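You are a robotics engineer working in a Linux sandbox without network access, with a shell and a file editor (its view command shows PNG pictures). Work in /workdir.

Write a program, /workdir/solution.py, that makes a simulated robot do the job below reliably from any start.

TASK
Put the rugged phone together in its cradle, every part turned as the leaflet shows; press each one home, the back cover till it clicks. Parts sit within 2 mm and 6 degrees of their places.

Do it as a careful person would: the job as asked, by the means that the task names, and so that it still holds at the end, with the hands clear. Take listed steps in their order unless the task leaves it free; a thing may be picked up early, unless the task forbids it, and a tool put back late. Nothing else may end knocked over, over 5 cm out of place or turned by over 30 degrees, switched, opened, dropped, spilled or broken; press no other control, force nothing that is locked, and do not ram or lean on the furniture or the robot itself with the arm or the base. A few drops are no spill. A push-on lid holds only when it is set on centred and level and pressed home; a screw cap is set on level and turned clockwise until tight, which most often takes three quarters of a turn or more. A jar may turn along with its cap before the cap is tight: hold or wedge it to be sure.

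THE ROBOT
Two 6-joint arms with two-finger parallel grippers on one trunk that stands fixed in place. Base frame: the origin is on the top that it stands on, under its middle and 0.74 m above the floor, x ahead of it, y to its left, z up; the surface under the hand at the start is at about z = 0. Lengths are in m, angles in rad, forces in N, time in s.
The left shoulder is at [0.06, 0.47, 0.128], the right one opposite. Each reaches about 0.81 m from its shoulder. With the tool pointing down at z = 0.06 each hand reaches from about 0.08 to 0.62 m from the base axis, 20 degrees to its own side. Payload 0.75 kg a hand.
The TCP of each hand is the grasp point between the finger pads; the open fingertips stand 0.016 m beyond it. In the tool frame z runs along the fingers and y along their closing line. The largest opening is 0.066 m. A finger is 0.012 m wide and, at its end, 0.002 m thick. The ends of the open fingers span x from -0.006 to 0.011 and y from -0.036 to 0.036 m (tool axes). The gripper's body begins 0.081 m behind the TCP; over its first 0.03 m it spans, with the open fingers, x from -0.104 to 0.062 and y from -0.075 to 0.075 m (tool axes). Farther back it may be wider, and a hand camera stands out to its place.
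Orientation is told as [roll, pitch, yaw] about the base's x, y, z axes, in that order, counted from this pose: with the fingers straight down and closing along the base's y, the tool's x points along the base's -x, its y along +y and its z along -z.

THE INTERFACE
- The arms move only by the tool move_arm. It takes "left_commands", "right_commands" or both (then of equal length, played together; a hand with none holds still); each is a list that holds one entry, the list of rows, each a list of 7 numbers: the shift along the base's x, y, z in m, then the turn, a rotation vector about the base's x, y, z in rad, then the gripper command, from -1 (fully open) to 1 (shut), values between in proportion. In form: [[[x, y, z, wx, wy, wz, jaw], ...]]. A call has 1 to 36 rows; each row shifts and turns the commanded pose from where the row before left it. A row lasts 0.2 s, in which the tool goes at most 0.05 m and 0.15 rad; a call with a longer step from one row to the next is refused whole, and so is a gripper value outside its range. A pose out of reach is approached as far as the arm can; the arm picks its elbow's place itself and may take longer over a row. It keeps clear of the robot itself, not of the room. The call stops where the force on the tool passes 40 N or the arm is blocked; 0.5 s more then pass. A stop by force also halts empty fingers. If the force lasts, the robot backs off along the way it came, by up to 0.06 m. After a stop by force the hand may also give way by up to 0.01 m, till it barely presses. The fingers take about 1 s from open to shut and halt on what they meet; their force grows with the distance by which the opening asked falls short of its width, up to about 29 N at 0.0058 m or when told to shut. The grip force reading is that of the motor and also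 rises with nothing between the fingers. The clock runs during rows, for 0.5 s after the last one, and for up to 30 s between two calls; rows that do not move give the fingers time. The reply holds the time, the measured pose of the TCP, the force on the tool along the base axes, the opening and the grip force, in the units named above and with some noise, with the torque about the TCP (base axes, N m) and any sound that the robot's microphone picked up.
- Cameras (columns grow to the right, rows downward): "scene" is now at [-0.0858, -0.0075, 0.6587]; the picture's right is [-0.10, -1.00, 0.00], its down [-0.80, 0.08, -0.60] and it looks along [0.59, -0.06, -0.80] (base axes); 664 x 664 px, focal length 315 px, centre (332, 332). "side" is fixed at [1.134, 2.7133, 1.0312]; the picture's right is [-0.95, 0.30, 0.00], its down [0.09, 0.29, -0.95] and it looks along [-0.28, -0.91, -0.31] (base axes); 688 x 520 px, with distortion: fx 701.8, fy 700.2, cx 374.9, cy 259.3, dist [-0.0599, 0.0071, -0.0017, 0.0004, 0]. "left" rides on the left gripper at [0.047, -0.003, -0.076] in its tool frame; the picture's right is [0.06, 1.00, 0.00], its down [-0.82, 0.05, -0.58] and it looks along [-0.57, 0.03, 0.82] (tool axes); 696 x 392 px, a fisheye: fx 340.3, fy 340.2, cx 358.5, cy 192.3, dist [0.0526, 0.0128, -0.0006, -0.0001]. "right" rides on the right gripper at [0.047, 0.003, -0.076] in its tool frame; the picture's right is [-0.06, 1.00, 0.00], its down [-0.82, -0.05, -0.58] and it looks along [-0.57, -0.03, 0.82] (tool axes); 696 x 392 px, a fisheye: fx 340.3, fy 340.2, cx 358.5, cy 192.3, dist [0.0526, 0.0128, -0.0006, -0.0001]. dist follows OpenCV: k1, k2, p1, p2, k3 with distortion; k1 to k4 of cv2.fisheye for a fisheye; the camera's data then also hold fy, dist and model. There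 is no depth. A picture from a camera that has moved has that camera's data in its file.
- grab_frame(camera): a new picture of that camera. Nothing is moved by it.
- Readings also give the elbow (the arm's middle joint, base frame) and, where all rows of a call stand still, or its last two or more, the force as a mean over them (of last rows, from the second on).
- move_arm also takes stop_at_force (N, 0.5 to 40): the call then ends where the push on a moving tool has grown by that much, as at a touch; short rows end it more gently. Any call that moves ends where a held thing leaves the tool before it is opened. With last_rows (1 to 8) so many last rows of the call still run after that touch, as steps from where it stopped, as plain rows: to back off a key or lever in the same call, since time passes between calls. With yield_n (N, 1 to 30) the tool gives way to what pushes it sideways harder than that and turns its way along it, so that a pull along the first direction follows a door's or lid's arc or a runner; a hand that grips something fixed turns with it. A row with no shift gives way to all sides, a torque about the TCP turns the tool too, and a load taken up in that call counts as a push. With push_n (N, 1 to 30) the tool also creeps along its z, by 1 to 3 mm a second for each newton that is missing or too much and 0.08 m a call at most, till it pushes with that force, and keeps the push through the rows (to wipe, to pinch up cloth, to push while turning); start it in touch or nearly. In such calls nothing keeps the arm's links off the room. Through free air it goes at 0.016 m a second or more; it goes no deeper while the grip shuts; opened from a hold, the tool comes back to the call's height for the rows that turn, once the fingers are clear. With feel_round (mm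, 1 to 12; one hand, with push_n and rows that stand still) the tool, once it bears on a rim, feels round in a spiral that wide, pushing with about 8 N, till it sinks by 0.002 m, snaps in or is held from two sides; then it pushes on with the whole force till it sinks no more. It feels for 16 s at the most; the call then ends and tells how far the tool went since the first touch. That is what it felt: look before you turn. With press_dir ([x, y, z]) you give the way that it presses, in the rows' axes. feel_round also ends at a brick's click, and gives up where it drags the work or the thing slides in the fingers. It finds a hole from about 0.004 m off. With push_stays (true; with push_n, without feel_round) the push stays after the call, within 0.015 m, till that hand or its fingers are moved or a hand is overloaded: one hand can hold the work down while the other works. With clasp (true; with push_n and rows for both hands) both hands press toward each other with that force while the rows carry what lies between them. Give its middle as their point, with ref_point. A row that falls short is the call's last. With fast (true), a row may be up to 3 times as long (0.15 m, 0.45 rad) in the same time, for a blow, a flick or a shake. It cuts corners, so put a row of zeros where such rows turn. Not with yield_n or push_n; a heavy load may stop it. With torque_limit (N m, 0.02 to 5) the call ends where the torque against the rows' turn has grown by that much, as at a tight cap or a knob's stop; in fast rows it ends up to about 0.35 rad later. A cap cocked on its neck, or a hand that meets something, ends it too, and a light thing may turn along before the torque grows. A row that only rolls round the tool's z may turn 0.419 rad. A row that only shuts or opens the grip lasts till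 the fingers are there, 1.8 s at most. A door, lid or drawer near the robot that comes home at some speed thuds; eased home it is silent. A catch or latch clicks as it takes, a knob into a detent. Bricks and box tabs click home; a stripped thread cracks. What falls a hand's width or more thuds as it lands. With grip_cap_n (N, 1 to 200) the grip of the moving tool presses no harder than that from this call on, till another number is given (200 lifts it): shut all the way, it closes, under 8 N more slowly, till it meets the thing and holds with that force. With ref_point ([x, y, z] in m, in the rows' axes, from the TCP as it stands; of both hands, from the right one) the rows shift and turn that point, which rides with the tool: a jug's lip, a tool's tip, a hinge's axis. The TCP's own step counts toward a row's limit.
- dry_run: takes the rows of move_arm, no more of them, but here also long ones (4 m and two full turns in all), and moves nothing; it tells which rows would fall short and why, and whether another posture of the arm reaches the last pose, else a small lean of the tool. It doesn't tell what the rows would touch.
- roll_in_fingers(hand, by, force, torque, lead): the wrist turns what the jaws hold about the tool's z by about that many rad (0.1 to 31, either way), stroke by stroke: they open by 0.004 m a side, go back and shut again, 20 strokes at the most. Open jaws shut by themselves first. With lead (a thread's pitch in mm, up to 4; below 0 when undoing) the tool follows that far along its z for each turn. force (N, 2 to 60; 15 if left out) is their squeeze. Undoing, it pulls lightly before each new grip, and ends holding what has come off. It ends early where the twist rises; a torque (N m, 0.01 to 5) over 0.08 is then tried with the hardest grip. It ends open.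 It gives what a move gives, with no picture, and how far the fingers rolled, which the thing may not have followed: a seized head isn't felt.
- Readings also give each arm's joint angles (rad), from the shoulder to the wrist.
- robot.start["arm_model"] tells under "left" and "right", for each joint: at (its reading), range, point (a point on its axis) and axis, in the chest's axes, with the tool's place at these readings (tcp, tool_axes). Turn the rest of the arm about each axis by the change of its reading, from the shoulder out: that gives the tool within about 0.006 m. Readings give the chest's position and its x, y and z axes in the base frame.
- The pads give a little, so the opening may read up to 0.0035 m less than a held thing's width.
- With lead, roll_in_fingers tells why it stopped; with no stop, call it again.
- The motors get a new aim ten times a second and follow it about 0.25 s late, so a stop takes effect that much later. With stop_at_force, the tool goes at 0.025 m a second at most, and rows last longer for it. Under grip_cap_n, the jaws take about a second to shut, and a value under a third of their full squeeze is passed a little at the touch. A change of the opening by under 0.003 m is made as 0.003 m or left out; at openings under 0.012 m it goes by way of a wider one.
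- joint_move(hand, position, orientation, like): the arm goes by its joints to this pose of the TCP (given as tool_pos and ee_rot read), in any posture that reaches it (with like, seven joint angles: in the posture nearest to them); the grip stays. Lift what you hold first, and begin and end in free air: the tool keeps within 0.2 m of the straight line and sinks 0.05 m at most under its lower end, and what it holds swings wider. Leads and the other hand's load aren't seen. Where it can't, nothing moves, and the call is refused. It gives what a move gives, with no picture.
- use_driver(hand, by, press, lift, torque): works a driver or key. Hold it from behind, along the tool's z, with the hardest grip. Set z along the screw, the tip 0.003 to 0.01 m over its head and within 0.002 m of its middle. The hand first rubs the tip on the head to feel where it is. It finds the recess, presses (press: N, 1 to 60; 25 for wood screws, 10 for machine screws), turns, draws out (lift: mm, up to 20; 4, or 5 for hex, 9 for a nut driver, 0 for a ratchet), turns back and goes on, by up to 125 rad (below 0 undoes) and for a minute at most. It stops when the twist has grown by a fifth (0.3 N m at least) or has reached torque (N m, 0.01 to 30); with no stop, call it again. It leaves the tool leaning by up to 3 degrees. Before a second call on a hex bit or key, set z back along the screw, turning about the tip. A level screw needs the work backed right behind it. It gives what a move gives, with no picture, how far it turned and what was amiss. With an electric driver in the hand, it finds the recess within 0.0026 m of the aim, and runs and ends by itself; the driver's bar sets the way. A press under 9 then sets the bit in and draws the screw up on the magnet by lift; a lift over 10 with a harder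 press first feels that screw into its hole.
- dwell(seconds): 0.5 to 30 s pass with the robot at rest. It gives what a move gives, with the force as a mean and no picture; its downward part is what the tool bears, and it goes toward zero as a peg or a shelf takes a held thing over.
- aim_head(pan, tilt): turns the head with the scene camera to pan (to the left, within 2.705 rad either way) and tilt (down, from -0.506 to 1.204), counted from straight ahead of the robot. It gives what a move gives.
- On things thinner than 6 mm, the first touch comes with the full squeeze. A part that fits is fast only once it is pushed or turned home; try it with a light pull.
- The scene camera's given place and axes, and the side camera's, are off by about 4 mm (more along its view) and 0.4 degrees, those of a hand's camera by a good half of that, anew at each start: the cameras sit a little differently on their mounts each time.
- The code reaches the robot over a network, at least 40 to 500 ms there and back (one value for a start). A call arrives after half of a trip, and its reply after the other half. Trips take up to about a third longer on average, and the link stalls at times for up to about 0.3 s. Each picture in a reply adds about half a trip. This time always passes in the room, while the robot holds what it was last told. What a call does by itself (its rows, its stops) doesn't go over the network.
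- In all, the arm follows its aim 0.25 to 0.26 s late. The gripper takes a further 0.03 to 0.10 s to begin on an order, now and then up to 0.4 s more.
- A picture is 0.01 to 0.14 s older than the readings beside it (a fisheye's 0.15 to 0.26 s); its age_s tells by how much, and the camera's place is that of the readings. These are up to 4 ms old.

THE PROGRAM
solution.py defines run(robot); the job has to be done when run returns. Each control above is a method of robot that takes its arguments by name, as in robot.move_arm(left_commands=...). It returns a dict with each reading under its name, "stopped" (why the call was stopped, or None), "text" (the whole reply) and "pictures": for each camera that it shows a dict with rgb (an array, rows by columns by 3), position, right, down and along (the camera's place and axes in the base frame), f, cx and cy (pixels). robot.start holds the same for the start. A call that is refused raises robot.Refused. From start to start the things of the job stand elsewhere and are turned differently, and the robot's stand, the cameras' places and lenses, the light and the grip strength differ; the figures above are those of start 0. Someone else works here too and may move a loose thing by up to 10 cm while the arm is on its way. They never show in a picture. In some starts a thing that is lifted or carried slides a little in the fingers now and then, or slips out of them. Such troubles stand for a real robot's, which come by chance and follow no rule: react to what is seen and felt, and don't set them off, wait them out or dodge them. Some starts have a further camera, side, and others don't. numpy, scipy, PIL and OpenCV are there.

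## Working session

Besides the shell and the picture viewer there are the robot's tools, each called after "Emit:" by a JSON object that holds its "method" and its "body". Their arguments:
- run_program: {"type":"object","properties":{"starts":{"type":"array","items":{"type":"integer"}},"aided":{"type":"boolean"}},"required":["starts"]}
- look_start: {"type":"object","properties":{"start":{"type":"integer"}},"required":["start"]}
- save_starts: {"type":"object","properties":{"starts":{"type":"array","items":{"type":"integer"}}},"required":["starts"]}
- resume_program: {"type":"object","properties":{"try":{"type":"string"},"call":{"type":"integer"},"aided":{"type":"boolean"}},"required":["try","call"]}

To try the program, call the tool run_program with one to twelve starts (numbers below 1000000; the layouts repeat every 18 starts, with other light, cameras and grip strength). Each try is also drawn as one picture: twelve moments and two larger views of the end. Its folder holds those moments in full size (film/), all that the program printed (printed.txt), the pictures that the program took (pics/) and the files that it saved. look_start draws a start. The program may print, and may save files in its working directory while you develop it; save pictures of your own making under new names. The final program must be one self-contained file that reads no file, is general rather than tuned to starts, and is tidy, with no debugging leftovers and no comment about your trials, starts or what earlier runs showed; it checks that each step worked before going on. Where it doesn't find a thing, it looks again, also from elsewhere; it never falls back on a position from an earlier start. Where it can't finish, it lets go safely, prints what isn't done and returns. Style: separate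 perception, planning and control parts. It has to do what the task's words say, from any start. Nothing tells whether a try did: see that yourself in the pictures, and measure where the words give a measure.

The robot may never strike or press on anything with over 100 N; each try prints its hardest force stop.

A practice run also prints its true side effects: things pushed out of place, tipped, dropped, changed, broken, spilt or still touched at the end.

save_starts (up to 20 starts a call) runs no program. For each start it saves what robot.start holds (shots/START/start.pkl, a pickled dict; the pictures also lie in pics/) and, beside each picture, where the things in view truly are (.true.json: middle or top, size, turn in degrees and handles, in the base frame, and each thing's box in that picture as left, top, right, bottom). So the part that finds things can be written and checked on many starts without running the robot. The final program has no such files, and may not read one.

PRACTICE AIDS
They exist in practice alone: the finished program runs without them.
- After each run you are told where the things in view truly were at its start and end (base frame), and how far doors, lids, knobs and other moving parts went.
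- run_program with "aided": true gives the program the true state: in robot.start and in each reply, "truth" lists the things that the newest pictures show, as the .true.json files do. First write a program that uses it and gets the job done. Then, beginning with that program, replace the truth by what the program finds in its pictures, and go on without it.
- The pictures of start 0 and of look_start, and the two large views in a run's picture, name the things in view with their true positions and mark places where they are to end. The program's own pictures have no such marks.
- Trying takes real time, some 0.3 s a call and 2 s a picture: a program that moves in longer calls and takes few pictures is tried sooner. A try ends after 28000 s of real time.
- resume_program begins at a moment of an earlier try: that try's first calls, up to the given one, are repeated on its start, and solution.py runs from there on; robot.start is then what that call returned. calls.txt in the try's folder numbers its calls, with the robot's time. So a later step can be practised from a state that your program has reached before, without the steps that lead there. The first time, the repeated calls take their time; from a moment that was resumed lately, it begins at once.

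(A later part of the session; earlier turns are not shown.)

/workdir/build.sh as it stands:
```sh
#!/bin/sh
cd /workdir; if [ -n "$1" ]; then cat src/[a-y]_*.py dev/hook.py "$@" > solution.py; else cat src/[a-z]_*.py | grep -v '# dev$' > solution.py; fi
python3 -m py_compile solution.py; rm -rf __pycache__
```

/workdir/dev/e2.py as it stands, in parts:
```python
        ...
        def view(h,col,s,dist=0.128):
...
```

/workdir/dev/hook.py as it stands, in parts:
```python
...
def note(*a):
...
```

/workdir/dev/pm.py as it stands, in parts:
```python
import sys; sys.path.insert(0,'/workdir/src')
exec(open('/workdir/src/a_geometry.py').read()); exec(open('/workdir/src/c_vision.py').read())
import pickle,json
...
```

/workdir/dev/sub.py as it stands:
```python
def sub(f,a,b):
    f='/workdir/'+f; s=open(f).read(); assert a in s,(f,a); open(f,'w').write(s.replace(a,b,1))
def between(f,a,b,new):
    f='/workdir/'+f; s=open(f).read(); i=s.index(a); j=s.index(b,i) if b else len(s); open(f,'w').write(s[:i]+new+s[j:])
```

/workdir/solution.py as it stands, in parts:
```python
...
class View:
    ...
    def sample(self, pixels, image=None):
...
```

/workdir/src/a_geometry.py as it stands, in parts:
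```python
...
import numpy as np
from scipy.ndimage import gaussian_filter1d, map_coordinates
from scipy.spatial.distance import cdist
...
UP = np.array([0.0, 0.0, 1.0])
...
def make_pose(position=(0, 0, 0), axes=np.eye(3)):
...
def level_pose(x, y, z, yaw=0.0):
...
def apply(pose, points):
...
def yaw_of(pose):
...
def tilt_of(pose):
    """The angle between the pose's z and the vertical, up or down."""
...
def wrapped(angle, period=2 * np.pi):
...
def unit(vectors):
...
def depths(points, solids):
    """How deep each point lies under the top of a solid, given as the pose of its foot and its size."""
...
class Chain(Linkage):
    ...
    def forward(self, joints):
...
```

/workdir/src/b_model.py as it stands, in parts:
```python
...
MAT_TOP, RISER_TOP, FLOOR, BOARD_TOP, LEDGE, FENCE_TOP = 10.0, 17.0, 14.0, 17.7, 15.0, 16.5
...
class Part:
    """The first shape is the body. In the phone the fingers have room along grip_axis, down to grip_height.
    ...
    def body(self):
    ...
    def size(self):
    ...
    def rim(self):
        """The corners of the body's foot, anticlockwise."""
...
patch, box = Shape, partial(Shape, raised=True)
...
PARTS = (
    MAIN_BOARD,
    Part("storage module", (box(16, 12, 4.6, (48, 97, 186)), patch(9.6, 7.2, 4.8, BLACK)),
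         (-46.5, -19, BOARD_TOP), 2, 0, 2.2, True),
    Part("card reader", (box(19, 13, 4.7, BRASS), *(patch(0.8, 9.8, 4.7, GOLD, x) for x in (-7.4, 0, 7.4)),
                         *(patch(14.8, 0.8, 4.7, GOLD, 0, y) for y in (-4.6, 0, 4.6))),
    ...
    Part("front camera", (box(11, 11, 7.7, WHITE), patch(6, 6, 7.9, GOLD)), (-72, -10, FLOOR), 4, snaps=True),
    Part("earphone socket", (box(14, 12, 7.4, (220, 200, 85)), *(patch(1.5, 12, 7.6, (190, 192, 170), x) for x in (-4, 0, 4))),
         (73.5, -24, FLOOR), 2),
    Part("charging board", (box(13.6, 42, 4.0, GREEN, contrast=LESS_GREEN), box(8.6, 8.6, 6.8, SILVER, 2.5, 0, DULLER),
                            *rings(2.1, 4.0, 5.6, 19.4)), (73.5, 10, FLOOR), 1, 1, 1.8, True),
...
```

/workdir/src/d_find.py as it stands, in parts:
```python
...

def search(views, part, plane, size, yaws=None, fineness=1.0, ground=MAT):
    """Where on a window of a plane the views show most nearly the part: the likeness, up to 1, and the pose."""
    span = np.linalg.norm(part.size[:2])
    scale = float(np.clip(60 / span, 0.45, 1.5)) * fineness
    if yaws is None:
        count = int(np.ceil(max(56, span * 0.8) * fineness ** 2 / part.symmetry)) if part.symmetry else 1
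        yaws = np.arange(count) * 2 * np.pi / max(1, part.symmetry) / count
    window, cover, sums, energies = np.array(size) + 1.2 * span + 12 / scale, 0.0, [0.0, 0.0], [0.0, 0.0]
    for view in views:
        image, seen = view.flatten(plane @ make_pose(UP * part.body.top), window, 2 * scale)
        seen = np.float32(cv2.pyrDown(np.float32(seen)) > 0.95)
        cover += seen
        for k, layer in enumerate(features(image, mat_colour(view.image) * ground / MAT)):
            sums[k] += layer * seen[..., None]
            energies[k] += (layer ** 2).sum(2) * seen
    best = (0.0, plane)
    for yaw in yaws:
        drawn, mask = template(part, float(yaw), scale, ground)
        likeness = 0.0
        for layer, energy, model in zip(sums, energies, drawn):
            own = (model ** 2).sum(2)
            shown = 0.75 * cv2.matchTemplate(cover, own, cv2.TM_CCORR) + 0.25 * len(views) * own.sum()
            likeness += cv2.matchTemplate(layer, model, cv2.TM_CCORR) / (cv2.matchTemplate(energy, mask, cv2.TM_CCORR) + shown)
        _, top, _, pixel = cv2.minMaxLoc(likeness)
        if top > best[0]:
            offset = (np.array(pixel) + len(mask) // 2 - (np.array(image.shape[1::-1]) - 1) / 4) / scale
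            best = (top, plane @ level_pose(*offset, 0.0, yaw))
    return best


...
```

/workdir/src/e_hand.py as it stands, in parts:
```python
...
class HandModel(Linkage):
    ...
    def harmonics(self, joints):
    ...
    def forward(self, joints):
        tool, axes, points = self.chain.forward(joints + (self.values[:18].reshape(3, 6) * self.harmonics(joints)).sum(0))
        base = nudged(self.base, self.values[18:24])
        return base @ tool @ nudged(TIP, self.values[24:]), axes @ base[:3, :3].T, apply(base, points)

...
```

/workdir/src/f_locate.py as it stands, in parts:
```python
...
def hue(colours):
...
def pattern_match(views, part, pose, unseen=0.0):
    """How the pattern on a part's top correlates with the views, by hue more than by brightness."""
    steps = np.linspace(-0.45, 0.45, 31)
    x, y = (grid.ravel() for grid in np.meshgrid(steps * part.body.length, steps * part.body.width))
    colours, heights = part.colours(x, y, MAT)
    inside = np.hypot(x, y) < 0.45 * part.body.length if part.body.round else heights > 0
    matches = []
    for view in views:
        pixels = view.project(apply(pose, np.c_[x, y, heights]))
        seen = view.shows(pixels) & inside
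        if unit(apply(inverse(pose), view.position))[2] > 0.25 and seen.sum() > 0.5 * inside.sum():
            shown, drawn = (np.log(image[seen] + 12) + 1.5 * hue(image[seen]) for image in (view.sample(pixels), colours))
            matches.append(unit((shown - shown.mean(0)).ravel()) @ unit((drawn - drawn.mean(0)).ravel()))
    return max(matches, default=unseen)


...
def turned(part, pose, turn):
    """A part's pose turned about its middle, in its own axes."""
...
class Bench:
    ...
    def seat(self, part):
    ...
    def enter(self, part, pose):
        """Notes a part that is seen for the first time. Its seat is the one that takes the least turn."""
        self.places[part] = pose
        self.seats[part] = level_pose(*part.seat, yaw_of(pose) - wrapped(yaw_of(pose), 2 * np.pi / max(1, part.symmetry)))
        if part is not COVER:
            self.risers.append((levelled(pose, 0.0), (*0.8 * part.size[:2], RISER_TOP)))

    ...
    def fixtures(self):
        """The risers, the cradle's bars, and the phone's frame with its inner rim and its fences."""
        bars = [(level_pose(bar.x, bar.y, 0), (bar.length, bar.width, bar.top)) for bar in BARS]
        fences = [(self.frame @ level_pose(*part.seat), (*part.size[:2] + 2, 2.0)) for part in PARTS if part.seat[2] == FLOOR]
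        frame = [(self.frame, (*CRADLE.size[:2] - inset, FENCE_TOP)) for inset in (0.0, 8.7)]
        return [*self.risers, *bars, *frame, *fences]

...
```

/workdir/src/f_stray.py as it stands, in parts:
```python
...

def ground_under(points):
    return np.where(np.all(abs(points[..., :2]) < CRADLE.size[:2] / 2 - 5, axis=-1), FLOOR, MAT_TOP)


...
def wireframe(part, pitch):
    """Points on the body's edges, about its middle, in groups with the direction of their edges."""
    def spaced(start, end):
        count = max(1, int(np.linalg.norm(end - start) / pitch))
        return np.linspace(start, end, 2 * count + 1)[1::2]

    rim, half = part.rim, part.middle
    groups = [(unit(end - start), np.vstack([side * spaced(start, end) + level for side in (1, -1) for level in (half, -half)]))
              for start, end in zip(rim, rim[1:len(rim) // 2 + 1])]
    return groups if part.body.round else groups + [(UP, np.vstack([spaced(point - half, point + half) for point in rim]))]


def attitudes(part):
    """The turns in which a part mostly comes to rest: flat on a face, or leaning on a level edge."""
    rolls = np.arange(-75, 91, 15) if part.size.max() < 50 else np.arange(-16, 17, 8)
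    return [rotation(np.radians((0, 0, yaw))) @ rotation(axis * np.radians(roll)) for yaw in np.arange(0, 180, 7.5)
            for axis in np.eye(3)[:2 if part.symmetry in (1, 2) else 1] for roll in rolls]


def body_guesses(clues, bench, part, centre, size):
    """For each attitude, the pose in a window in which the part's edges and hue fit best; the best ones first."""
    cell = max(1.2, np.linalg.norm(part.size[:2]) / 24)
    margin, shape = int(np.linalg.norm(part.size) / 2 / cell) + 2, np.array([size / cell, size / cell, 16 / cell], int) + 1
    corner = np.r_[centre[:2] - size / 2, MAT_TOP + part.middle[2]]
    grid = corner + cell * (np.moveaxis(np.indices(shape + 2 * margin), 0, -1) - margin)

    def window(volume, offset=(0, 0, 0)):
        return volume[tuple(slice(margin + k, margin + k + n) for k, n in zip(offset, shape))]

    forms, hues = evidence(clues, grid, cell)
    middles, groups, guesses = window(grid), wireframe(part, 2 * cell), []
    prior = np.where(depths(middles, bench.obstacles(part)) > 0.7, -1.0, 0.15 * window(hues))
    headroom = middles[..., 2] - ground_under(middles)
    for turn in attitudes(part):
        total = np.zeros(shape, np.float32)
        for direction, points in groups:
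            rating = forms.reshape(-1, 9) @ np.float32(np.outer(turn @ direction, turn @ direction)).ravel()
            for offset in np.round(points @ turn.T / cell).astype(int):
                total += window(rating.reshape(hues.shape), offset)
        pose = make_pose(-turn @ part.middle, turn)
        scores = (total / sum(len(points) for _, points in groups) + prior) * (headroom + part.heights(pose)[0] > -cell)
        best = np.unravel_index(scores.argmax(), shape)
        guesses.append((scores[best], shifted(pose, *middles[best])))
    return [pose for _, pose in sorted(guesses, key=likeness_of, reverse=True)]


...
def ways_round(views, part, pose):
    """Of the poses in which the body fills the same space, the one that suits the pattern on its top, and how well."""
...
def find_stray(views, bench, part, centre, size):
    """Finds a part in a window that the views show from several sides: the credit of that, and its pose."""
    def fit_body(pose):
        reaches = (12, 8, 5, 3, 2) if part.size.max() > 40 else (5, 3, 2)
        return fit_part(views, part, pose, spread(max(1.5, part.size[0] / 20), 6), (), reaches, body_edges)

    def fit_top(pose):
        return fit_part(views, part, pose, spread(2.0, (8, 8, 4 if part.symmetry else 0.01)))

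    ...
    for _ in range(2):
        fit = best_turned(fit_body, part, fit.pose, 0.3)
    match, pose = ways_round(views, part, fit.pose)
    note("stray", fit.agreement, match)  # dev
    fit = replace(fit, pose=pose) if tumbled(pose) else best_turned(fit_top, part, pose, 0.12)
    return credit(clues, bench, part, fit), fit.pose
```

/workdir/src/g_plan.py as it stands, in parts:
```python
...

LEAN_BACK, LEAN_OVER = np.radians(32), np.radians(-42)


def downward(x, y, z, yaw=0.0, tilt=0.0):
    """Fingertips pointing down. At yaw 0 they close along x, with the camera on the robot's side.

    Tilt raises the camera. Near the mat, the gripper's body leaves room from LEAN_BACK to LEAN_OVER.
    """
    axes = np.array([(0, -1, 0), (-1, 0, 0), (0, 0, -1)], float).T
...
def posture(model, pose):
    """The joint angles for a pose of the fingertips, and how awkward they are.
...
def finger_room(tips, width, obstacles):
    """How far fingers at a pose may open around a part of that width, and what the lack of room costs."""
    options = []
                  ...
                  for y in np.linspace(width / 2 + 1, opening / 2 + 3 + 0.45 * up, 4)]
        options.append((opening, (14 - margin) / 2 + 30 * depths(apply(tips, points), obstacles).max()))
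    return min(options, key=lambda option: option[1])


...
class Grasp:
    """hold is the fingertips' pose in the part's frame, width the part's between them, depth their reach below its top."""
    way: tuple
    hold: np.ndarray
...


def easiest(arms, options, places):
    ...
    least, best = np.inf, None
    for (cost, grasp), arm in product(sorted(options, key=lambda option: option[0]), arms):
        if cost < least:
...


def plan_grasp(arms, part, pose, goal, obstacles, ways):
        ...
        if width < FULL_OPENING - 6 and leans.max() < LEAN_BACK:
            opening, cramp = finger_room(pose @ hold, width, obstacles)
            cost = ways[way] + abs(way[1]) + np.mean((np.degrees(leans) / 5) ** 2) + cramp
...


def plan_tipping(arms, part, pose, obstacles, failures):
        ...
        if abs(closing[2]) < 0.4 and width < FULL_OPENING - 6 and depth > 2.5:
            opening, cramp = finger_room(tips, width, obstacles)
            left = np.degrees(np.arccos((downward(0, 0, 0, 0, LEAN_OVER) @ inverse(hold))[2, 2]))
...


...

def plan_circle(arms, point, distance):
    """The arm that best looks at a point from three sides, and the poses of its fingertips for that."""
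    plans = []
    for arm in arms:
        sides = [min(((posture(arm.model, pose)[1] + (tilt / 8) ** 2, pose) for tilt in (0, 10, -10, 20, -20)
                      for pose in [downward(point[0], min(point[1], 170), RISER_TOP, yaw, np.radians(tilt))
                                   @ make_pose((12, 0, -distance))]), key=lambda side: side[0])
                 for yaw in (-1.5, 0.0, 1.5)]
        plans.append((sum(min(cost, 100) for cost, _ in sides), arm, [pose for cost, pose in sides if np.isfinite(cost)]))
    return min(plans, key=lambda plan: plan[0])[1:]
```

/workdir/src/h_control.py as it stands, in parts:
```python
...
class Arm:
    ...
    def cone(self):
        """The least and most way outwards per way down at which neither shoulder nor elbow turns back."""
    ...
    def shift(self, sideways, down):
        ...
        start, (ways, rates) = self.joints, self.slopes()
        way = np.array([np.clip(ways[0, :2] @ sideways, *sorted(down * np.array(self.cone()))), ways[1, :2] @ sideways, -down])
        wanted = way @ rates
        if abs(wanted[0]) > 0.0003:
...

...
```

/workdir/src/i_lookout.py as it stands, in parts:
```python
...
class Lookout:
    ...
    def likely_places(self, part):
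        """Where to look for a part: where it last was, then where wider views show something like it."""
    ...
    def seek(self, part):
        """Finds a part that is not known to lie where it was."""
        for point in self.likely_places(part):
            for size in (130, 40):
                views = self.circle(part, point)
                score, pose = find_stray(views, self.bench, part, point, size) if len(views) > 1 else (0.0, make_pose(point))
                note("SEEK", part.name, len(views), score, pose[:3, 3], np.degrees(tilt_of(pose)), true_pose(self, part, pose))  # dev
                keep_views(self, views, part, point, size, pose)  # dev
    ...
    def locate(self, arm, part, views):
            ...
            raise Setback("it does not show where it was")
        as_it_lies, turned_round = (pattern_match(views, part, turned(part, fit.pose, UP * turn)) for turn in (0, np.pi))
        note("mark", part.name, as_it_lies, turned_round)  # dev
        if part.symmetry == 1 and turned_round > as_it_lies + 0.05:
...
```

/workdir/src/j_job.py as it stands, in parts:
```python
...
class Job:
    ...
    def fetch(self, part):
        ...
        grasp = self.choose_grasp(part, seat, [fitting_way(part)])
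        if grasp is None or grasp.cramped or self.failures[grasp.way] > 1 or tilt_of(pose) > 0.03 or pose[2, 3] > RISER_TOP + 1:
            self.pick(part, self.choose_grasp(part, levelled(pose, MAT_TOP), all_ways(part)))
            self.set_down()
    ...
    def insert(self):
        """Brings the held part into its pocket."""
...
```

```bash
cd /workdir && python3 - <<'E'
import sys; sys.path.insert(0,'dev')
from sub import *
sub('src/a_geometry.py','import gaussian_filter1d, map_coordinates','import gaussian_filter1d')
sub('src/b_model.py','''    Part("earphone socket", (box(14, 12, 7.4, (220, 200, 85)), *(patch(1.5, 12, 7.6, (190, 192, 170), x) for x in (-4, 0, 4))),
''','''    Part("earphone socket", (box(14, 12, 7.4, (220, 200, 85)),
                             *(patch(1.5, 12, 7.6, (190, 192, 170), x) for x in (-4, 0, 4))),
''')
sub('src/d_find.py','''            likeness += cv2.matchTemplate(layer, model, cv2.TM_CCORR) / (cv2.matchTemplate(energy, mask, cv2.TM_CCORR) + shown)
''','''            likeness += correlate(layer, model) / (correlate(energy, mask) + shown)
''')
sub('src/d_find.py','0.75 * cv2.matchTemplate(cover, own, cv2.TM_CCORR)','0.75 * correlate(cover, own)')
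sub('src/d_find.py','def search(views','''def correlate(image, kernel):
    return cv2.matchTemplate(image, kernel, cv2.TM_CCORR)


def search(views''')
sub('src/e_hand.py','''        tool, axes, points = self.chain.forward(joints + (self.values[:18].reshape(3, 6) * self.harmonics(joints)).sum(0))
''','''        errors = (self.values[:18].reshape(3, 6) * self.harmonics(joints)).sum(0)
        tool, axes, points = self.chain.forward(joints + errors)
''')
sub('src/f_locate.py','''            shown, drawn = (np.log(image[seen] + 12) + 1.5 * hue(image[seen]) for image in (view.sample(pixels), colours))
''','''            shown, drawn = (np.log(rgb[seen] + 12) + 1.5 * hue(rgb[seen]) for rgb in (view.sample(pixels), colours))
''')
sub('src/f_locate.py','''        self.seats[part] = level_pose(*part.seat, yaw_of(pose) - wrapped(yaw_of(pose), 2 * np.pi / max(1, part.symmetry)))
''','''        turn = wrapped(yaw_of(pose), 2 * np.pi / max(1, part.symmetry))
        self.seats[part] = level_pose(*part.seat, yaw_of(pose) - turn)
''')
sub('src/f_locate.py','''        fences = [(self.frame @ level_pose(*part.seat), (*part.size[:2] + 2, 2.0)) for part in PARTS if part.seat[2] == FLOOR]
''','''        fences = [(self.frame @ level_pose(*part.seat), (*part.size[:2] + 2, 2.0))
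                  for part in PARTS if part.seat[2] == FLOOR]
''')
between('src/f_stray.py','    rim, half = part.rim, part.middle\n','def attitudes','''    rim, half, groups = part.rim, part.middle, []
    for start, end in zip(rim, rim[1:len(rim) // 2 + 1]):
        lines = [side * spaced(start, end) + level for side in (1, -1) for level in (half, -half)]
        groups.append((unit(end - start), np.vstack(lines)))
    if not part.body.round:
        groups.append((UP, np.vstack([spaced(corner - half, corner + half) for corner in rim])))
    return groups


''')
sub('src/f_stray.py','''    margin, shape = int(np.linalg.norm(part.size) / 2 / cell) + 2, np.array([size / cell, size / cell, 16 / cell], int) + 1
''','''    margin = int(np.linalg.norm(part.size) / 2 / cell) + 2
    shape = (np.array([size, size, 16]) / cell).astype(int) + 1
''')
sub('src/f_stray.py','''    match, pose = ways_round(views, part, fit.pose)
    note("stray", fit.agreement, match)  # dev
''','''    _, pose = ways_round(views, part, fit.pose)
    note("stray", fit.agreement, _)  # dev
''')
sub('src/g_plan.py','''    """hold is the fingertips' pose in the part's frame, width the part's between them, depth their reach below its top."""
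''','''    """A way to take a part.

    hold is the fingertips' pose in the part's frame, width the part's between them, depth their reach below its top.
    """
''')
between('src/g_plan.py','def plan_circle',None,'''def plan_circle(arms, point, distance):
    """The arm that best looks at a point from three sides, and the poses of its fingertips for that."""
    def view_from(arm, yaw, tilt):
        pose = downward(point[0], min(point[1], 170), RISER_TOP, yaw, np.radians(tilt)) @ make_pose((12, 0, -distance))
        return posture(arm.model, pose)[1] + (tilt / 8) ** 2, pose

    plans = []
    for arm in arms:
        sides = [min((view_from(arm, yaw, tilt) for tilt in (0, 10, -10, 20, -20)), key=cost_of)
                 for yaw in (-1.5, 0.0, 1.5)]
        poses = [pose for cost, pose in sides if np.isfinite(cost)]
        plans.append((sum(min(cost, 100) for cost, _ in sides), arm, poses))
    return min(plans, key=cost_of)[1:]


''')
sub('src/g_plan.py','min(options, key=lambda option: option[1])','min(options, key=cost_of)')
sub('src/g_plan.py','''        options.append((opening, (14 - margin) / 2 + 30 * depths(apply(tips, points), obstacles).max()))''','''        options.append(((14 - margin) / 2 + 30 * depths(apply(tips, points), obstacles).max(), opening))''')
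sub('src/g_plan.py','''    """How far fingers at a pose may open around a part of that width, and what the lack of room costs."""''','''    """What the lack of room costs fingers at a pose around a part of that width, and how far they may open."""''')
sub('src/g_plan.py','opening, cramp = finger_room(pose @ hold','cramp, opening = finger_room(pose @ hold')
sub('src/g_plan.py','opening, cramp = finger_room(tips','cramp, opening = finger_room(tips')
sub('src/g_plan.py','sorted(options, key=lambda option: option[0])','sorted(options, key=cost_of)')
sub('src/g_plan.py','''

LEAN_BACK, LEAN_OVER = np.radians(32), np.radians(-42)

''','''
LEAN_BACK, LEAN_OVER = np.radians(32), np.radians(-42)


def cost_of(option):
    return option[0]

''')
sub('src/h_control.py','''        way = np.array([np.clip(ways[0, :2] @ sideways, *sorted(down * np.array(self.cone()))), ways[1, :2] @ sideways, -down])
''','''        outwards, across = ways[:2, :2] @ sideways
        way = np.array([np.clip(outwards, *sorted(down * np.array(self.cone()))), across, -down])
''')
sub('src/i_lookout.py','''                score, pose = find_stray(views, self.bench, part, point, size) if len(views) > 1 else (0.0, make_pose(point))
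''','''                if len(views) < 2:
                    break
                score, pose = find_stray(views, self.bench, part, point, size)
''')
sub('src/i_lookout.py','''        for point in self.likely_places(part):
''','''        for point in self.likely_places(part):
            score = 0.0
''')
sub('src/i_lookout.py','''        as_it_lies, turned_round = (pattern_match(views, part, turned(part, fit.pose, UP * turn)) for turn in (0, np.pi))
''','''        as_it_lies = pattern_match(views, part, fit.pose)
        turned_round = pattern_match(views, part, turned(part, fit.pose, np.pi * UP))
''')
sub('src/j_job.py','''        if grasp is None or grasp.cramped or self.failures[grasp.way] > 1 or tilt_of(pose) > 0.03 or pose[2, 3] > RISER_TOP + 1:
''','''        lies_badly = tilt_of(pose) > 0.03 or pose[2, 3] > RISER_TOP + 1
        if lies_badly or grasp is None or grasp.cramped or self.failures[grasp.way] > 1:
''')
E
./build.sh && awk 'length>120 {print FILENAME":"FNR": "length": "$0}' solution.py; sed -n '/def seek/,/def locate/p' src/i_lookout.py; ./build.sh dev/x10.py
```

```text
    def seek(self, part):
        """Finds a part that is not known to lie where it was."""
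        for point in self.likely_places(part):
            score = 0.0
            for size in (130, 40):
                views = self.circle(part, point)
                if len(views) < 2:
                    break
                score, pose = find_stray(views, self.bench, part, point, size)
                note("SEEK", part.name, len(views), score, pose[:3, 3], np.degrees(tilt_of(pose)), true_pose(self, part, pose))  # dev
                keep_views(self, views, part, point, size, pose)  # dev
                near, point = np.linalg.norm(pose[:2, 3] - point[:2]) < 15, pose[:3, 3]
                if near or score < 1.0:
                    break
            if score > 1.33:
                return self.bench.update(part, pose)
        raise Setback("it is not to be found")

    def locate(self, arm, part, views):
```

```bash
cd /workdir && python3 - <<'E'
import sys; sys.path.insert(0,'dev')
from sub import *
sub('src/i_lookout.py','if near or score < 1.0:','if score < 1.0 or near and score > CREDIBLE:')
sub('src/i_lookout.py','if score > 1.33:','if score > CREDIBLE:')
sub('src/f_stray.py','''

def ground_under''','''
CREDIBLE = 1.33


def ground_under''')
E
head -12 src/f_stray.py; ./build.sh dev/x10.py
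```

```text
# ======================================================================================
# Perception: a part that has fallen or been moved, and may lie on anything, any way up
# ======================================================================================

CREDIBLE = 1.33


def ground_under(points):
    return np.where(np.all(abs(points[..., :2]) < CRADLE.size[:2] / 2 - 5, axis=-1), FLOOR, MAT_TOP)


def novelty(view, bench, part):
```

Emit:
{"method": "run_program", "body": {"starts": [34,35,36,37], "aided": true}}

```text
start 34: the program ran to its end; ended at 2488 s after 1402 calls; force stops 0; side effects: rp battery is still touched; picture: runs/029_start34/film.png
truly, at the start (base frame, m): phone main board middle [0.43, 0.185, 0.02], turned -82.0 degrees; earpiece middle [0.295, 0.245, 0.021], turned -15.0 degrees; earphone socket middle [0.27, -0.14, 0.021], turned -76.0 degrees; loudspeaker middle [0.34, -0.13, 0.021], turned -20.0 degrees; coin motor middle [0.43, -0.075, 0.021], turned -90.0 degrees; rugged battery middle [0.44, -0.005, 0.021], turned -85.0 degrees; shield can middle [0.455, 0.115, 0.02], turned -100.0 degrees; card reader middle [0.43, 0.065, 0.02], turned -78.0 degrees; storage module middle [0.45, 0.245, 0.02], turned -10.0 degrees; main camera middle [0.33, 0.17, 0.022], turned -75.0 degrees; wide camera middle [0.37, 0.235, 0.022], turned -102.0 degrees; front camera middle [0.265, 0.18, 0.021], turned -70.0 degrees; charging board middle [0.435, -0.135, 0.021], turned -100.0 degrees; back cover middle [0.37, -0.235, 0.02], turned 0.0 degrees; phone frame middle [0.31, 0.02, 0.014], turned -90.0 degrees; phone work board middle [0.355, 0.02, 0.009], turned -90.0 degrees
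truly, at the end (base frame, m): phone main board middle [0.31, 0.065, 0.017], turned -90.0 degrees; earpiece middle [0.284, 0.092, 0.018], turned -90.0 degrees; earphone socket middle [0.286, -0.053, 0.018], turned -90.0 degrees; loudspeaker middle [0.326, -0.035, 0.018], turned -90.0 degrees; coin motor middle [0.293, -0.034, 0.018], turned -90.0 degrees; rugged battery middle [0.392, 0.0, 0.045], turned -87.0 degrees; shield can middle [0.327, 0.066, 0.021], turned -90.0 degrees; card reader middle [0.308, 0.066, 0.021], turned -89.0 degrees; storage module middle [0.291, 0.066, 0.021], turned -91.0 degrees; main camera middle [0.335, 0.092, 0.019], turned -90.0 degrees; wide camera middle [0.316, 0.092, 0.019], turned -89.0 degrees; charging board middle [0.32, -0.054, 0.018], turned -90.0 degrees; back cover middle [0.37, -0.235, 0.02], turned 0.0 degrees; phone work board middle [0.355, 0.02, 0.009], turned -90.0 degrees; phone frame middle [0.31, 0.02, 0.014], turned -90.0 degrees; yellow small plug middle [0.256, 0.401, 0.009], turned 90.0 degrees

start 35: the program ran to its end; ended at 4595 s after 2039 calls; force stops 0; side effects: none; picture: runs/029_start35/film.png
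truly, at the start (base frame, m): phone main board middle [0.38, 0.185, 0.02], turned -82.0 degrees; earpiece middle [0.245, 0.245, 0.021], turned -15.0 degrees; earphone socket middle [0.22, -0.14, 0.021], turned -76.0 degrees; loudspeaker middle [0.29, -0.13, 0.021], turned -20.0 degrees; coin motor middle [0.38, -0.075, 0.021], turned -90.0 degrees; rugged battery middle [0.39, -0.005, 0.021], turned -85.0 degrees; shield can middle [0.405, 0.115, 0.02], turned -100.0 degrees; card reader middle [0.38, 0.065, 0.02], turned -78.0 degrees; storage module middle [0.4, 0.245, 0.02], turned -10.0 degrees; main camera middle [0.28, 0.17, 0.022], turned -75.0 degrees; wide camera middle [0.32, 0.235, 0.022], turned -102.0 degrees; front camera middle [0.215, 0.18, 0.021], turned -70.0 degrees; charging board middle [0.385, -0.135, 0.021], turned -100.0 degrees; back cover middle [0.235, -0.213, 0.02], turned -174.0 degrees; phone work board middle [0.305, 0.02, 0.009], turned -90.0 degrees; phone frame middle [0.26, 0.02, 0.014], turned -90.0 degrees
truly, at the end (base frame, m): phone main board middle [0.26, 0.064, 0.017], turned -90.0 degrees; earpiece middle [0.234, 0.091, 0.018], turned -90.0 degrees; earphone socket middle [0.236, -0.054, 0.018], turned -90.0 degrees; loudspeaker middle [0.276, -0.035, 0.018], turned -90.0 degrees; coin motor middle [0.284, 0.04, 0.02], turned 88.0 degrees; rugged battery middle [0.195, 0.236, 0.014], turned -91.0 degrees; shield can middle [0.277, 0.066, 0.021], turned -90.0 degrees; card reader middle [0.258, 0.066, 0.021], turned -89.0 degrees; storage module middle [0.241, 0.066, 0.021], turned 90.0 degrees; main camera middle [0.285, 0.092, 0.019], turned -91.0 degrees; wide camera middle [0.266, 0.092, 0.019], turned -90.0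 degrees; front camera middle [0.25, 0.092, 0.018], turned -90.0 degrees; charging board middle [0.27, -0.054, 0.018], turned -90.0 degrees; back cover middle [0.26, 0.019, 0.027], turned -90.0 degrees; yellow small plug middle [0.206, 0.401, 0.009], turned 90.0 degrees; yellow lead middle [0.347, 0.401, 0.007]

start 36: the program ran to its end; ended at 3535 s after 2047 calls; force stops 0; side effects: none; picture: runs/029_start36/film.png
truly, at the start (base frame, m): phone main board middle [0.43, 0.185, 0.02], turned -82.0 degrees; earpiece middle [0.295, 0.245, 0.021], turned -15.0 degrees; earphone socket middle [0.27, -0.14, 0.021], turned -76.0 degrees; loudspeaker middle [0.34, -0.13, 0.021], turned -20.0 degrees; coin motor middle [0.43, -0.075, 0.021], turned -90.0 degrees; rugged battery middle [0.44, -0.005, 0.021], turned -85.0 degrees; shield can middle [0.455, 0.115, 0.02], turned -100.0 degrees; card reader middle [0.43, 0.065, 0.02], turned -78.0 degrees; storage module middle [0.45, 0.245, 0.02], turned -10.0 degrees; main camera middle [0.33, 0.17, 0.022], turned -75.0 degrees; wide camera middle [0.37, 0.235, 0.022], turned -102.0 degrees; front camera middle [0.265, 0.18, 0.021], turned -70.0 degrees; charging board middle [0.435, -0.135, 0.021], turned -100.0 degrees; back cover middle [0.332, -0.258, 0.02], turned -179.0 degrees; phone frame middle [0.31, 0.02, 0.014], turned -90.0 degrees; phone work board middle [0.355, 0.02, 0.009], turned -90.0 degrees
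truly, at the end (base frame, m): phone main board middle [0.309, 0.065, 0.017], turned -90.0 degrees; loudspeaker middle [0.326, -0.034, 0.018], turned -89.0 degrees; rugged battery middle [0.31, 0.013, 0.018], turned -90.0 degrees; charging board middle [0.321, -0.053, 0.018], turned -90.0 degrees; back cover middle [0.31, 0.02, 0.026], turned -90.0 degrees; yellow small plug middle [0.256, 0.401, 0.009], turned 90.0 degrees; yellow lead middle [0.397, 0.401, 0.007]; blue flat plug middle [0.263, 0.439, 0.009], turned 90.0 degrees; blue lead middle [0.407, 0.439, 0.007]; purple small plug middle [0.253, 0.477, 0.009], turned 90.0 degrees; purple lead middle [0.394, 0.477, 0.007]; lead mat middle [0.4, 0.477, 0.003], turned -90.0 degrees; red flat plug middle [0.261, 0.515, 0.009], turned 90.0 degrees; red lead middle [0.405, 0.515, 0.007]; green small plug middle [0.252, 0.553, 0.009], turned 90.0 degrees; green lead middle [0.393, 0.553, 0.007]

start 37: the program ran to its end; ended at 3786 s after 1882 calls; force stops 0; side effects: none; picture: runs/029_start37/film.png
truly, at the start (base frame, m): phone main board middle [0.38, 0.185, 0.02], turned -82.0 degrees; earpiece middle [0.245, 0.245, 0.021], turned -15.0 degrees; earphone socket middle [0.22, -0.14, 0.021], turned -76.0 degrees; loudspeaker middle [0.29, -0.13, 0.021], turned -20.0 degrees; coin motor middle [0.38, -0.075, 0.021], turned -90.0 degrees; rugged battery middle [0.39, -0.005, 0.021], turned -85.0 degrees; shield can middle [0.405, 0.115, 0.02], turned -100.0 degrees; card reader middle [0.38, 0.065, 0.02], turned -78.0 degrees; storage module middle [0.4, 0.245, 0.02], turned -10.0 degrees; main camera middle [0.28, 0.17, 0.022], turned -75.0 degrees; wide camera middle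 [0.32, 0.235, 0.022], turned -102.0 degrees; front camera middle [0.215, 0.18, 0.021], turned -70.0 degrees; charging board middle [0.385, -0.135, 0.021], turned -100.0 degrees; back cover middle [0.205, -0.264, 0.02], turned -130.0 degrees; phone work board middle [0.305, 0.02, 0.009], turned -90.0 degrees; phone frame middle [0.26, 0.02, 0.014], turned -90.0 degrees
truly, at the end (base frame, m): phone main board middle [0.259, 0.064, 0.017], turned -90.0 degrees; rugged battery middle [0.259, 0.012, 0.018], turned -90.0 degrees; main camera middle [0.284, 0.092, 0.019], turned -90.0 degrees; charging board middle [0.27, -0.054, 0.018], turned -91.0 degrees; back cover middle [0.259, 0.02, 0.026], turned -90.0 degrees; yellow small plug middle [0.206, 0.401, 0.009], turned 90.0 degrees; yellow lead middle [0.347, 0.401, 0.007]; blue flat plug middle [0.213, 0.439, 0.009], turned 90.0 degrees; blue lead middle [0.357, 0.439, 0.007]; purple small plug middle [0.203, 0.477, 0.009], turned 90.0 degrees; purple lead middle [0.344, 0.477, 0.007]; lead mat middle [0.35, 0.477, 0.003], turned -90.0 degrees; red flat plug middle [0.211, 0.515, 0.009], turned 90.0 degrees; red lead middle [0.355, 0.515, 0.007]; green small plug middle [0.202, 0.553, 0.009], turned 90.0 degrees; green lead middle [0.343, 0.553, 0.007]
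```

```bash
cd /workdir; for s in 34 35 36 37; do echo == $s; grep -E "SETBACK|EXC|Error|RSS|'tilt', (9[0-9]|1[0-9][0-9]|[5-8][0-9])\)" runs/029_start$s/notes.txt | grep -v 'test drop\|located' | sed 's/(array(.*)), //' | cut -c1-150; done
```

```text
== 34
1401 SETBACK battery there is no room to lay it down
1402 SETBACK battery there is no room to lay it down
1402 SETBACK battery there is no room to lay it down
1402 EXC failed battery (array([[ 1.  , -0.05,  0.  , 20.  ],
1402 EXC Traceback (most recent call last):
1402 RSS 322 331.56
== 35
186 DROPPED storage module 0.7 (array([-97.,  29.,  10.]), 'tilt', 51)
195 SEEK storage module 3 1.67 [-95.32  28.14  14.45] 50.21 (array([  -1.68,    0.86,   -4.45, -162.56]), 'tilt', 51)
202 SEEK storage module 3 1.72 [-95.32  27.98  14.06] 50.83 (array([  -1.68,    1.02,   -4.06, -161.85]), 'tilt', 51)
1193 DROPPED coin motor 0.74 (array([-21.,  24.,  12.]), 'tilt', 90)
1203 SEEK coin motor 3 0.0 [ 6.91 27.34 17.03] 72.65 (array([-27.91,  -3.34,  -5.03,  -3.06]), 'tilt', 90)
1227 SEEK coin motor 3 1.17 [332.41 177.02  16.43] 16.22 (array([-353.41, -153.02,   -4.43,   19.23]), 'tilt', 90)
1234 SEEK coin motor 3 0.0 [332.47 178.26  15.53] 8.01 (array([-353.47, -154.26,   -3.53,    8.67]), 'tilt', 90)
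1258 SEEK coin motor 3 1.2 [332.43 177.24  17.27] 13.53 (array([-353.43, -153.24,   -5.27,   15.53]), 'tilt', 90)
1265 SEEK coin motor 3 1.17 [319.73 192.47  16.21] 79.03 (array([-340.73, -168.47,   -4.21, -123.51]), 'tilt', 90)
1265 SETBACK coin motor it is not to be found
1273 SEEK coin motor 3 1.16 [ 44.15 -18.23  21.72] 61.09 (array([-65.15,  42.23,  -9.72, -46.56]), 'tilt', 90)
1280 SEEK coin motor 3 1.18 [ 31.42 -35.97  26.43] 85.18 (array([-52.42,  59.97, -14.43,   9.81]), 'tilt', 90)
1304 SEEK coin motor 3 0.0 [331.82 177.24  15.3 ] 25.13 (array([-352.82, -153.24,   -3.3 ,   33.95]), 'tilt', 90)
1328 SEEK coin motor 3 0.0 [323.41 194.11  12.81] 82.64 (array([-344.41, -170.11,   -0.81,   -2.54]), 'tilt', 90)
1328 SETBACK coin motor it is not to be found
1336 SEEK coin motor 3 0.0 [30.25 27.76 15.12] 73.43 (array([-51.25,  -3.76,  -3.12, 143.74]), 'tilt', 90)
1360 SEEK coin motor 3 1.16 [332.64 177.8   16.3 ] 9.79 (array([-353.64, -153.8 ,   -4.3 ,   15.34]), 'tilt', 90)
1367 SEEK coin motor 3 1.14 [332.22 177.91  16.38] 9.21 (array([-353.22, -153.91,   -4.38,  -13.95]), 'tilt', 90)
1391 SEEK coin motor 3 1.2 [320.14 193.73  13.73] 83.39 (array([-341.14, -169.73,   -1.73,   -2.69]), 'tilt', 90)
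1398 SEEK coin motor 3 1.17 [332.32 176.87  17.5 ] 24.06 (array([-353.32, -152.87,   -5.5 ,  -36.48]), 'tilt', 90)
1398 SETBACK coin motor it is not to be found
1398 EXC failed coin motor (array([[  1.  ,   0.05,   0.  , -21.  ],
       [  0.  ,   0.  ,   0.  ,   1.  ]]), 'tilt', 90)
1724 SETBACK battery it did not go into its pocket
1826 SETBACK battery it sits askew in the fingers
1896 SETBACK battery it sits askew in the fingers
1896 EXC failed battery (array([[ 1.  ,  0.02,  0.  , 11.  ],
2039 RSS 322 536.86
== 36
595 SETBACK shield can it did not snap in
645 SETBACK shield can the fingers did not get to it
771 SETBACK shield can it did not snap in
771 EXC failed shield can (array([[  1.  ,  -0.02,   0.  , -47.  ],
2047 RSS 325 412.71
== 37
191 SETBACK storage module the left arm was stopped: stopped in row 8 (left hand): the held thing left the tool; the commanded pose is now the measure
858 DROPPED front camera 0.68 (array([-115.,  -22.,   10.]), 'tilt', 180)
867 SEEK front camera 3 1.53 [-115.27  -22.35   17.67] 3.63 (array([ 0.27,  0.35, -7.67, -0.37]), 'tilt', 180)
874 SEEK front camera 3 1.59 [-115.27  -22.33   17.9 ] 1.91 (array([ 0.27,  0.33, -7.9 ,  2.37]), 'tilt', 180)
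918 SEEK front camera 3 1.63 [-126.64  -16.03   15.46] 89.26 (array([   0.64,   -3.97,   -5.46, -126.34]), 'tilt', 90)
1284 DROPPED coin motor 0.69 (array([56.,  8., 12.]), 'tilt', 90)
1294 SEEK coin motor 3 1.23 [54.12  6.34 27.64] 34.24 (array([  1.88,   1.66, -15.64, -50.41]), 'tilt', 90)
1301 SEEK coin motor 3 1.46 [59.3   8.99 19.96] 87.6 (array([-3.3 , -0.99, -7.96,  6.72]), 'tilt', 90)
1304 SETBACK coin motor it does not show where it was
1312 SEEK coin motor 3 1.48 [59.52  8.44 20.87] 87.59 (array([-3.52, -0.44, -8.87,  0.17]), 'tilt', 90)
1882 RSS 323 384.03
```

```bash
cd /workdir && sed -n '/DROPPED battery/,/^1402 SETBACK/p' runs/029_start34/notes.txt | grep -v 'hover\|CHECKP\| look ' | cut -c1-170; echo; sed -n '/DROPPED shield/,/EXC failed/p' runs/029_start36/notes.txt | grep -v 'hover\|CHECKP\| look \|mark\|slid\|likeness\|lean\|gate' | cut -c1-170
```

```text
1361 DROPPED battery 0.34 (array([18., 84., 10.]), 'tilt', 8)
1361 SETBACK battery test drop
1371 stray 0.82 0.55
1371 SEEK battery 3 1.59 [18.21 84.02 13.71] 7.59 (array([-0.21, -0.02, -3.71, -0.38]), 'tilt', 8)
1378 stray 0.8 0.55
1378 SEEK battery 3 1.55 [18.11 84.23 13.46] 7.62 (array([-0.11, -0.23, -3.46, -0.28]), 'tilt', 8)
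1378 pick battery right [-0.44  0.   -0.9 ] (90, -6) 7.0
1381 likeness 0.74
1381 located 191.35 0.91 [17.81 84.34 13.24] 3.45 (array([ 0.19, -0.34, -3.24, -0.43]), 'tilt', 8)
1381 mark battery 0.25 0.15
1388 located 407.4 0.82 [18.23 84.35 13.49] 3.45 (array([-0.23, -0.35, -3.49, -0.44]), 'tilt', 8)
1388 mark battery 0.46 0.19
1388 gate [ 0.08 -0.24  0.33 -0.17  0.07 -0.08]
1396 glide [ 0.02 -0.99 -0.39 -0.35 -0.38 -0.13] [-0.02  0.8   2.8 ]
1397 rested [ 0.02 -1.1  -0.29 -0.3  -0.38  0.08] [0.38 1.21 0.7 ]
1398 grip 55.0 55.1 [-0.14 -0.78 -0.18 -0.16 -0.24  0.12] [-0.47  0.69  1.23]
1400 slid 1.15 1.15 [-0.23 -0.04 -0.13 -0.06  0.99 -0.03]
1400 hold 184.2 0.89 [-3.3  -0.03  7.89] [-0.3  -0.03 -0.02 -0.04  0.95 -0.03] 55.0
1401 SETBACK battery there is no room to lay it down
1402 SETBACK battery there is no room to lay it down

443 DROPPED shield can 0.83 (array([-54.,  44.,  10.]), 'tilt', 33)
443 SETBACK shield can test drop
452 stray 0.91 0.73
452 SEEK shield can 3 1.65 [-54.09  42.95  14.38] 32.64 (array([ 0.09,  1.05, -4.38, -0.55]), 'tilt', 33)
459 stray 0.94 0.79
459 SEEK shield can 3 1.7 [-54.18  43.17  13.84] 32.89 (array([ 0.18,  0.83, -3.84, -0.48]), 'tilt', 33)
459 pick shield can left [-0.   -0.44 -0.9 ] (0, 0) 14
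461 located 47.25 0.88 [-54.25  42.94  14.  ] 178.43 (array([  0.25,   1.06,  -4.  , 172.27]), 'tilt', 33)
468 located 94.5 0.93 [-54.13  43.12  13.92] 178.3 (array([  0.13,   0.88,  -3.92, 172.38]), 'tilt', 33)
472 glide [ 0.16  0.28 -0.54 -0.3   0.31 -0.12] [ 1.   -0.18  1.3 ]
473 rested [ 0.71  0.8  -0.25 -0.19  0.14 -0.1 ] [-1.39 -0.73 -0.7 ]
474 grip 18.9 20 [-0.17  0.29 -0.33 -0.3   0.42 -0.13] [0.28 0.39 0.1 ]
476 hold 22.95 0.99 [0.22 0.   4.23] [-1.4   0.   -0.    0.01 -0.38 -0.05] 18.9
477 set down [-80.  70.  10.]
491 laid [ 1.25 -0.41  0.79 -0.15 -0.02 -0.67] [-1.89 -0.64  5.3 ]
494 pick shield can left [ 0.  0. -1.] (0, 0) 14
496 located 41.25 1.0 [-80.99  71.02   9.95] 179.42 (array([ -0.01,  -0.02,   0.05, 179.59]), 'tilt', 0)
502 located 88.5 0.93 [-81.14  70.99   9.69] 179.42 (array([  0.14,   0.01,   0.31, 179.59]), 'tilt', 0)
507 glide [ 0.77  0.93  0.44  0.03 -0.42  0.03] [-0.77 -1.32  0.5 ]
508 rested [ 1.08  0.76  0.65  0.15 -0.43  0.15] [-0.39 -0.51 -2.  ]
509 grip 18.9 20 [ 0.42 -0.39  0.86 -0.08 -0.26  0.15] [1.16 0.79 0.37]
511 hold 23.25 0.98 [-0.45 -0.    1.34] [-0.84 -0.    0.   -0.    0.59  0.01] 18.9
515 hold 23.25 0.99 [-0.48 -0.    1.34] [-0.86 -0.   -0.   -0.02  0.24  0.12] 18.9
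515 phone 128.13 0.87 [-0.21 -0.41  0.11 -0.01 -0.01  0.12]
520 glide [ 0.81 -0.17 -2.92  0.51 -0.02  0.83] [-0.5  -0.01  0.4 ]
524 hold 23.25 0.95 [-0.51 -0.    1.34] [-0.89 -0.   -0.   -0.02  0.08  0.09] 18.9
524 phone 131.53 0.82 [-0.62 -0.69  0.05 -0.   -0.01  0.14]
529 glide [-0.02  1.3  -3.51 -0.22 -0.24  0.2 ] [-0.2  0.2  1.5]
533 hold 23.25 0.98 [-0.46 -0.    1.34] [-0.85 -0.   -0.   -0.01  0.46  0.03] 18.9
533 phone 132.33 0.64 [-0.41 -0.34  0.14 -0.   -0.01  0.18]
539 glide [ 0.49 -0.33 -3.28  0.44  0.12  0.  ] [1.48 1.13 2.4 ]
542 DEPTH shield can 1.34 3.07 [-0.47 -0.79] 6.2
545 FELT shield can 1.34 2.57 [-2.53 -1.68] [-0.94 -0.93  5.65]
551 HELDPRESS shield can False [-1.37 -1.14 -0.78  0.4   0.05  0.52] [-1.   -1.17 11.68]
556 hold 23.1 0.84 [-1.33  0.    1.33] [-1.72  0.   -0.01  0.01 -1.12 -0.03] 18.9
556 phone 132.43 0.65 [-0.37 -0.34  0.11  0.   -0.01  0.25]
561 glide [ 0.15  0.72 -3.33 -1.48 -0.1   0.02] [0.59 0.51 1.2 ]
566 DEPTH shield can 1.33 0.99 [0.04 0.37] 7.2
569 FELT shield can 1.33 1.0 [0.6  0.47] [-1.41 -0.53  4.7 ]
575 HELDPRESS shield can False [ 0.55  0.44 -0.9  -1.54 -0.16 -0.09] [-3.09 -2.47  9.68]
580 phone 148.23 0.62 [-0.37 -0.22  0.2   0.01 -0.01  0.31]
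580 SEATED shield can 47.25 0.62 [ 0.6  -0.05 -0.26  1.45 -0.4  -0.63] (array([  -4.04,   -1.52,    2.11, -179.32]), 'tilt', 2)
593 PRESSED shield can False [-0.4  -0.39 -1.93 -0.15  0.36 -0.08] [-3.67 -1.76  9.93]
595 SETBACK shield can it did not snap in
604 stray 0.96 0.82
604 SEEK shield can 3 1.61 [-50.15  15.2   20.22] 2.2 (array([ 0.15, -0.2 , -0.22,  0.14]), 'tilt', 2)
604 pick shield can left [-0.07  0.   -1.  ] (90, 0) 14
607 located 48.6 0.94 [-50.45  15.27  20.2 ] -179.04 (array([   0.45,   -0.27,   -0.2 , -179.95]), 'tilt', 2)
614 located 97.2 0.92 [-50.36  15.37  20.15] -179.11 (array([   0.36,   -0.37,   -0.15, -179.88]), 'tilt', 2)
618 glide [-0.77 -0.15 -1.73 -0.08  0.   -0.68] [ 0.8  -0.08  7.8 ]
619 rested [-1.   -0.25 -1.81 -0.08  0.12 -0.68] [-0.29 -0.31  4.5 ]
628 located 97.2 0.78 [-49.51  15.39  20.13] -179.56 (array([ -0.49,  -0.39,  -0.13, 179.53]), 'tilt', 1)
632 glide [-0.11 -0.66 -1.85 -0.07 -0.01 -0.45] [0.37 1.31 6.2 ]
633 rested [-0.34 -0.65 -1.84 -0.07  0.1  -0.45] [-1.11  0.48  3.6 ]
641 located 97.2 0.9 [-48.93  15.49  20.08] 180.0 (array([ -0.07,  -0.49,  -0.08, 179.98]), 'tilt', 1)
644 glide [-0.42 -0.63 -2.01 -0.17 -0.04  0.24] [-0.51  0.69  5.6 ]
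645 rested [-0.58 -0.65 -2.06  0.06  0.25  0.37] [1.89 0.64 4.  ]
645 SETBACK shield can the fingers did not get to it
654 stray 0.91 0.8
654 SEEK shield can 3 1.56 [-49.21  15.2   20.34] 1.63 (array([ 0.21, -0.2 , -0.34,  0.28]), 'tilt', 0)
654 pick shield can left [ 0.  0. -1.] (0, 0) 14
656 located 47.25 1.0 [-49.46  15.42  20.29] -179.97 (array([  0.46,  -0.42,  -0.29, 179.97]), 'tilt', 0)
663 located 94.5 0.93 [-49.27  15.38  20.21] -179.71 (array([  0.27,  -0.38,  -0.21, 179.72]), 'tilt', 0)
667 glide [-0.02  0.48  0.02  0.03  0.37  0.1 ] [0.28 0.81 1.2 ]
668 rested [0.53 0.87 0.11 0.03 0.2  0.16] [-1.09 -0.32 -0.4 ]
669 grip 18.9 20 [0.43 0.77 0.01 0.03 0.2  0.16] [-1.11 -0.67  0.  ]
671 hold 22.95 0.87 [-2.1  -0.    2.17] [-1.33 -0.   -0.   -0.01 -0.59  0.06] 18.9
671 set down [-80.  70.  10.]
685 laid [-0.28  0.03  0.86 -0.21  0.04  0.13] [-1.58 -1.03  5.3 ]
688 pick shield can left [ 0.  0. -1.] (0, 0) 14
690 located 47.25 1.0 [-79.34  71.13   9.95] -179.39 (array([   0.34,   -0.13,    0.05, -179.63]), 'tilt', 0)
697 located 94.5 0.97 [-79.36  71.18   9.77] -179.34 (array([   0.36,   -0.18,    0.23, -179.68]), 'tilt', 0)
702 glide [ 0.32 -0.22  0.26 -0.31  0.28 -0.44] [0.48 0.91 0.9 ]
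703 rested [ 0.58  0.85  0.25 -0.01  0.12 -0.45] [-0.71  0.49  0.4 ]
704 grip 18.9 20 [ 0.68  0.51  0.15 -0.13  0.11 -0.44] [-0.06 -0.04 -0.06]
706 hold 23.25 0.98 [-0.52 -0.    2.05] [-0.02 -0.    0.   -0.    0.3   0.03] 18.9
710 hold 23.25 1.0 [-0.57 -0.    2.05] [-0.07 -0.   -0.   -0.03 -0.03  0.14] 18.9
710 phone 128.73 0.67 [-0.19 -0.23  0.08  0.    0.01  0.32]
716 glide [ 0.14  0.02 -2.92  0.14 -0.    0.82] [0.56 1.81 1.4 ]
720 DEPTH shield can 2.05 1.5 [-0.72  0.12] 8.2
726 HELDPRESS shield can False [-1.2  -0.16  0.   -0.27  0.39  0.84] [-2.85 -2.55  8.78]
731 hold 23.25 0.98 [-1.18 -0.    2.05] [-0.69 -0.   -0.   -0.02 -0.48  0.11] 18.9
731 phone 132.43 0.72 [ 0.02  0.02  0.15 -0.    0.01  0.3 ]
739 glide [ 0.4   0.02 -2.25 -0.45  0.01 -0.08] [-0.9  -0.12  1.4 ]
744 DEPTH shield can 2.05 0.33 [-0.28 -0.35] 6.1
747 FELT shield can 2.05 0.34 [-0.8  -1.21] [-0.94 -0.87  3.99]
753 HELDPRESS shield can False [-0.37 -1.33  0.05 -0.39 -0.16 -0.19] [-3.47 -2.81  6.58]
758 phone 141.53 0.68 [-0.48  0.18  0.07  0.01 -0.   -0.03]
758 SEATED shield can 47.25 0.89 [-0.61  0.08  1.23  0.35 -0.48  0.35] (array([  -0.03,   -0.2 ,    2.23, -178.99]), 'tilt', 1)
769 PRESSED shield can False [-0.03 -0.57 -2.05  0.03  0.03 -0.15] [-3.81 -2.2   6.25]
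771 SETBACK shield can it did not snap in
771 EXC failed shield can (array([[  1.  ,  -0.02,   0.  , -47.  ],
```

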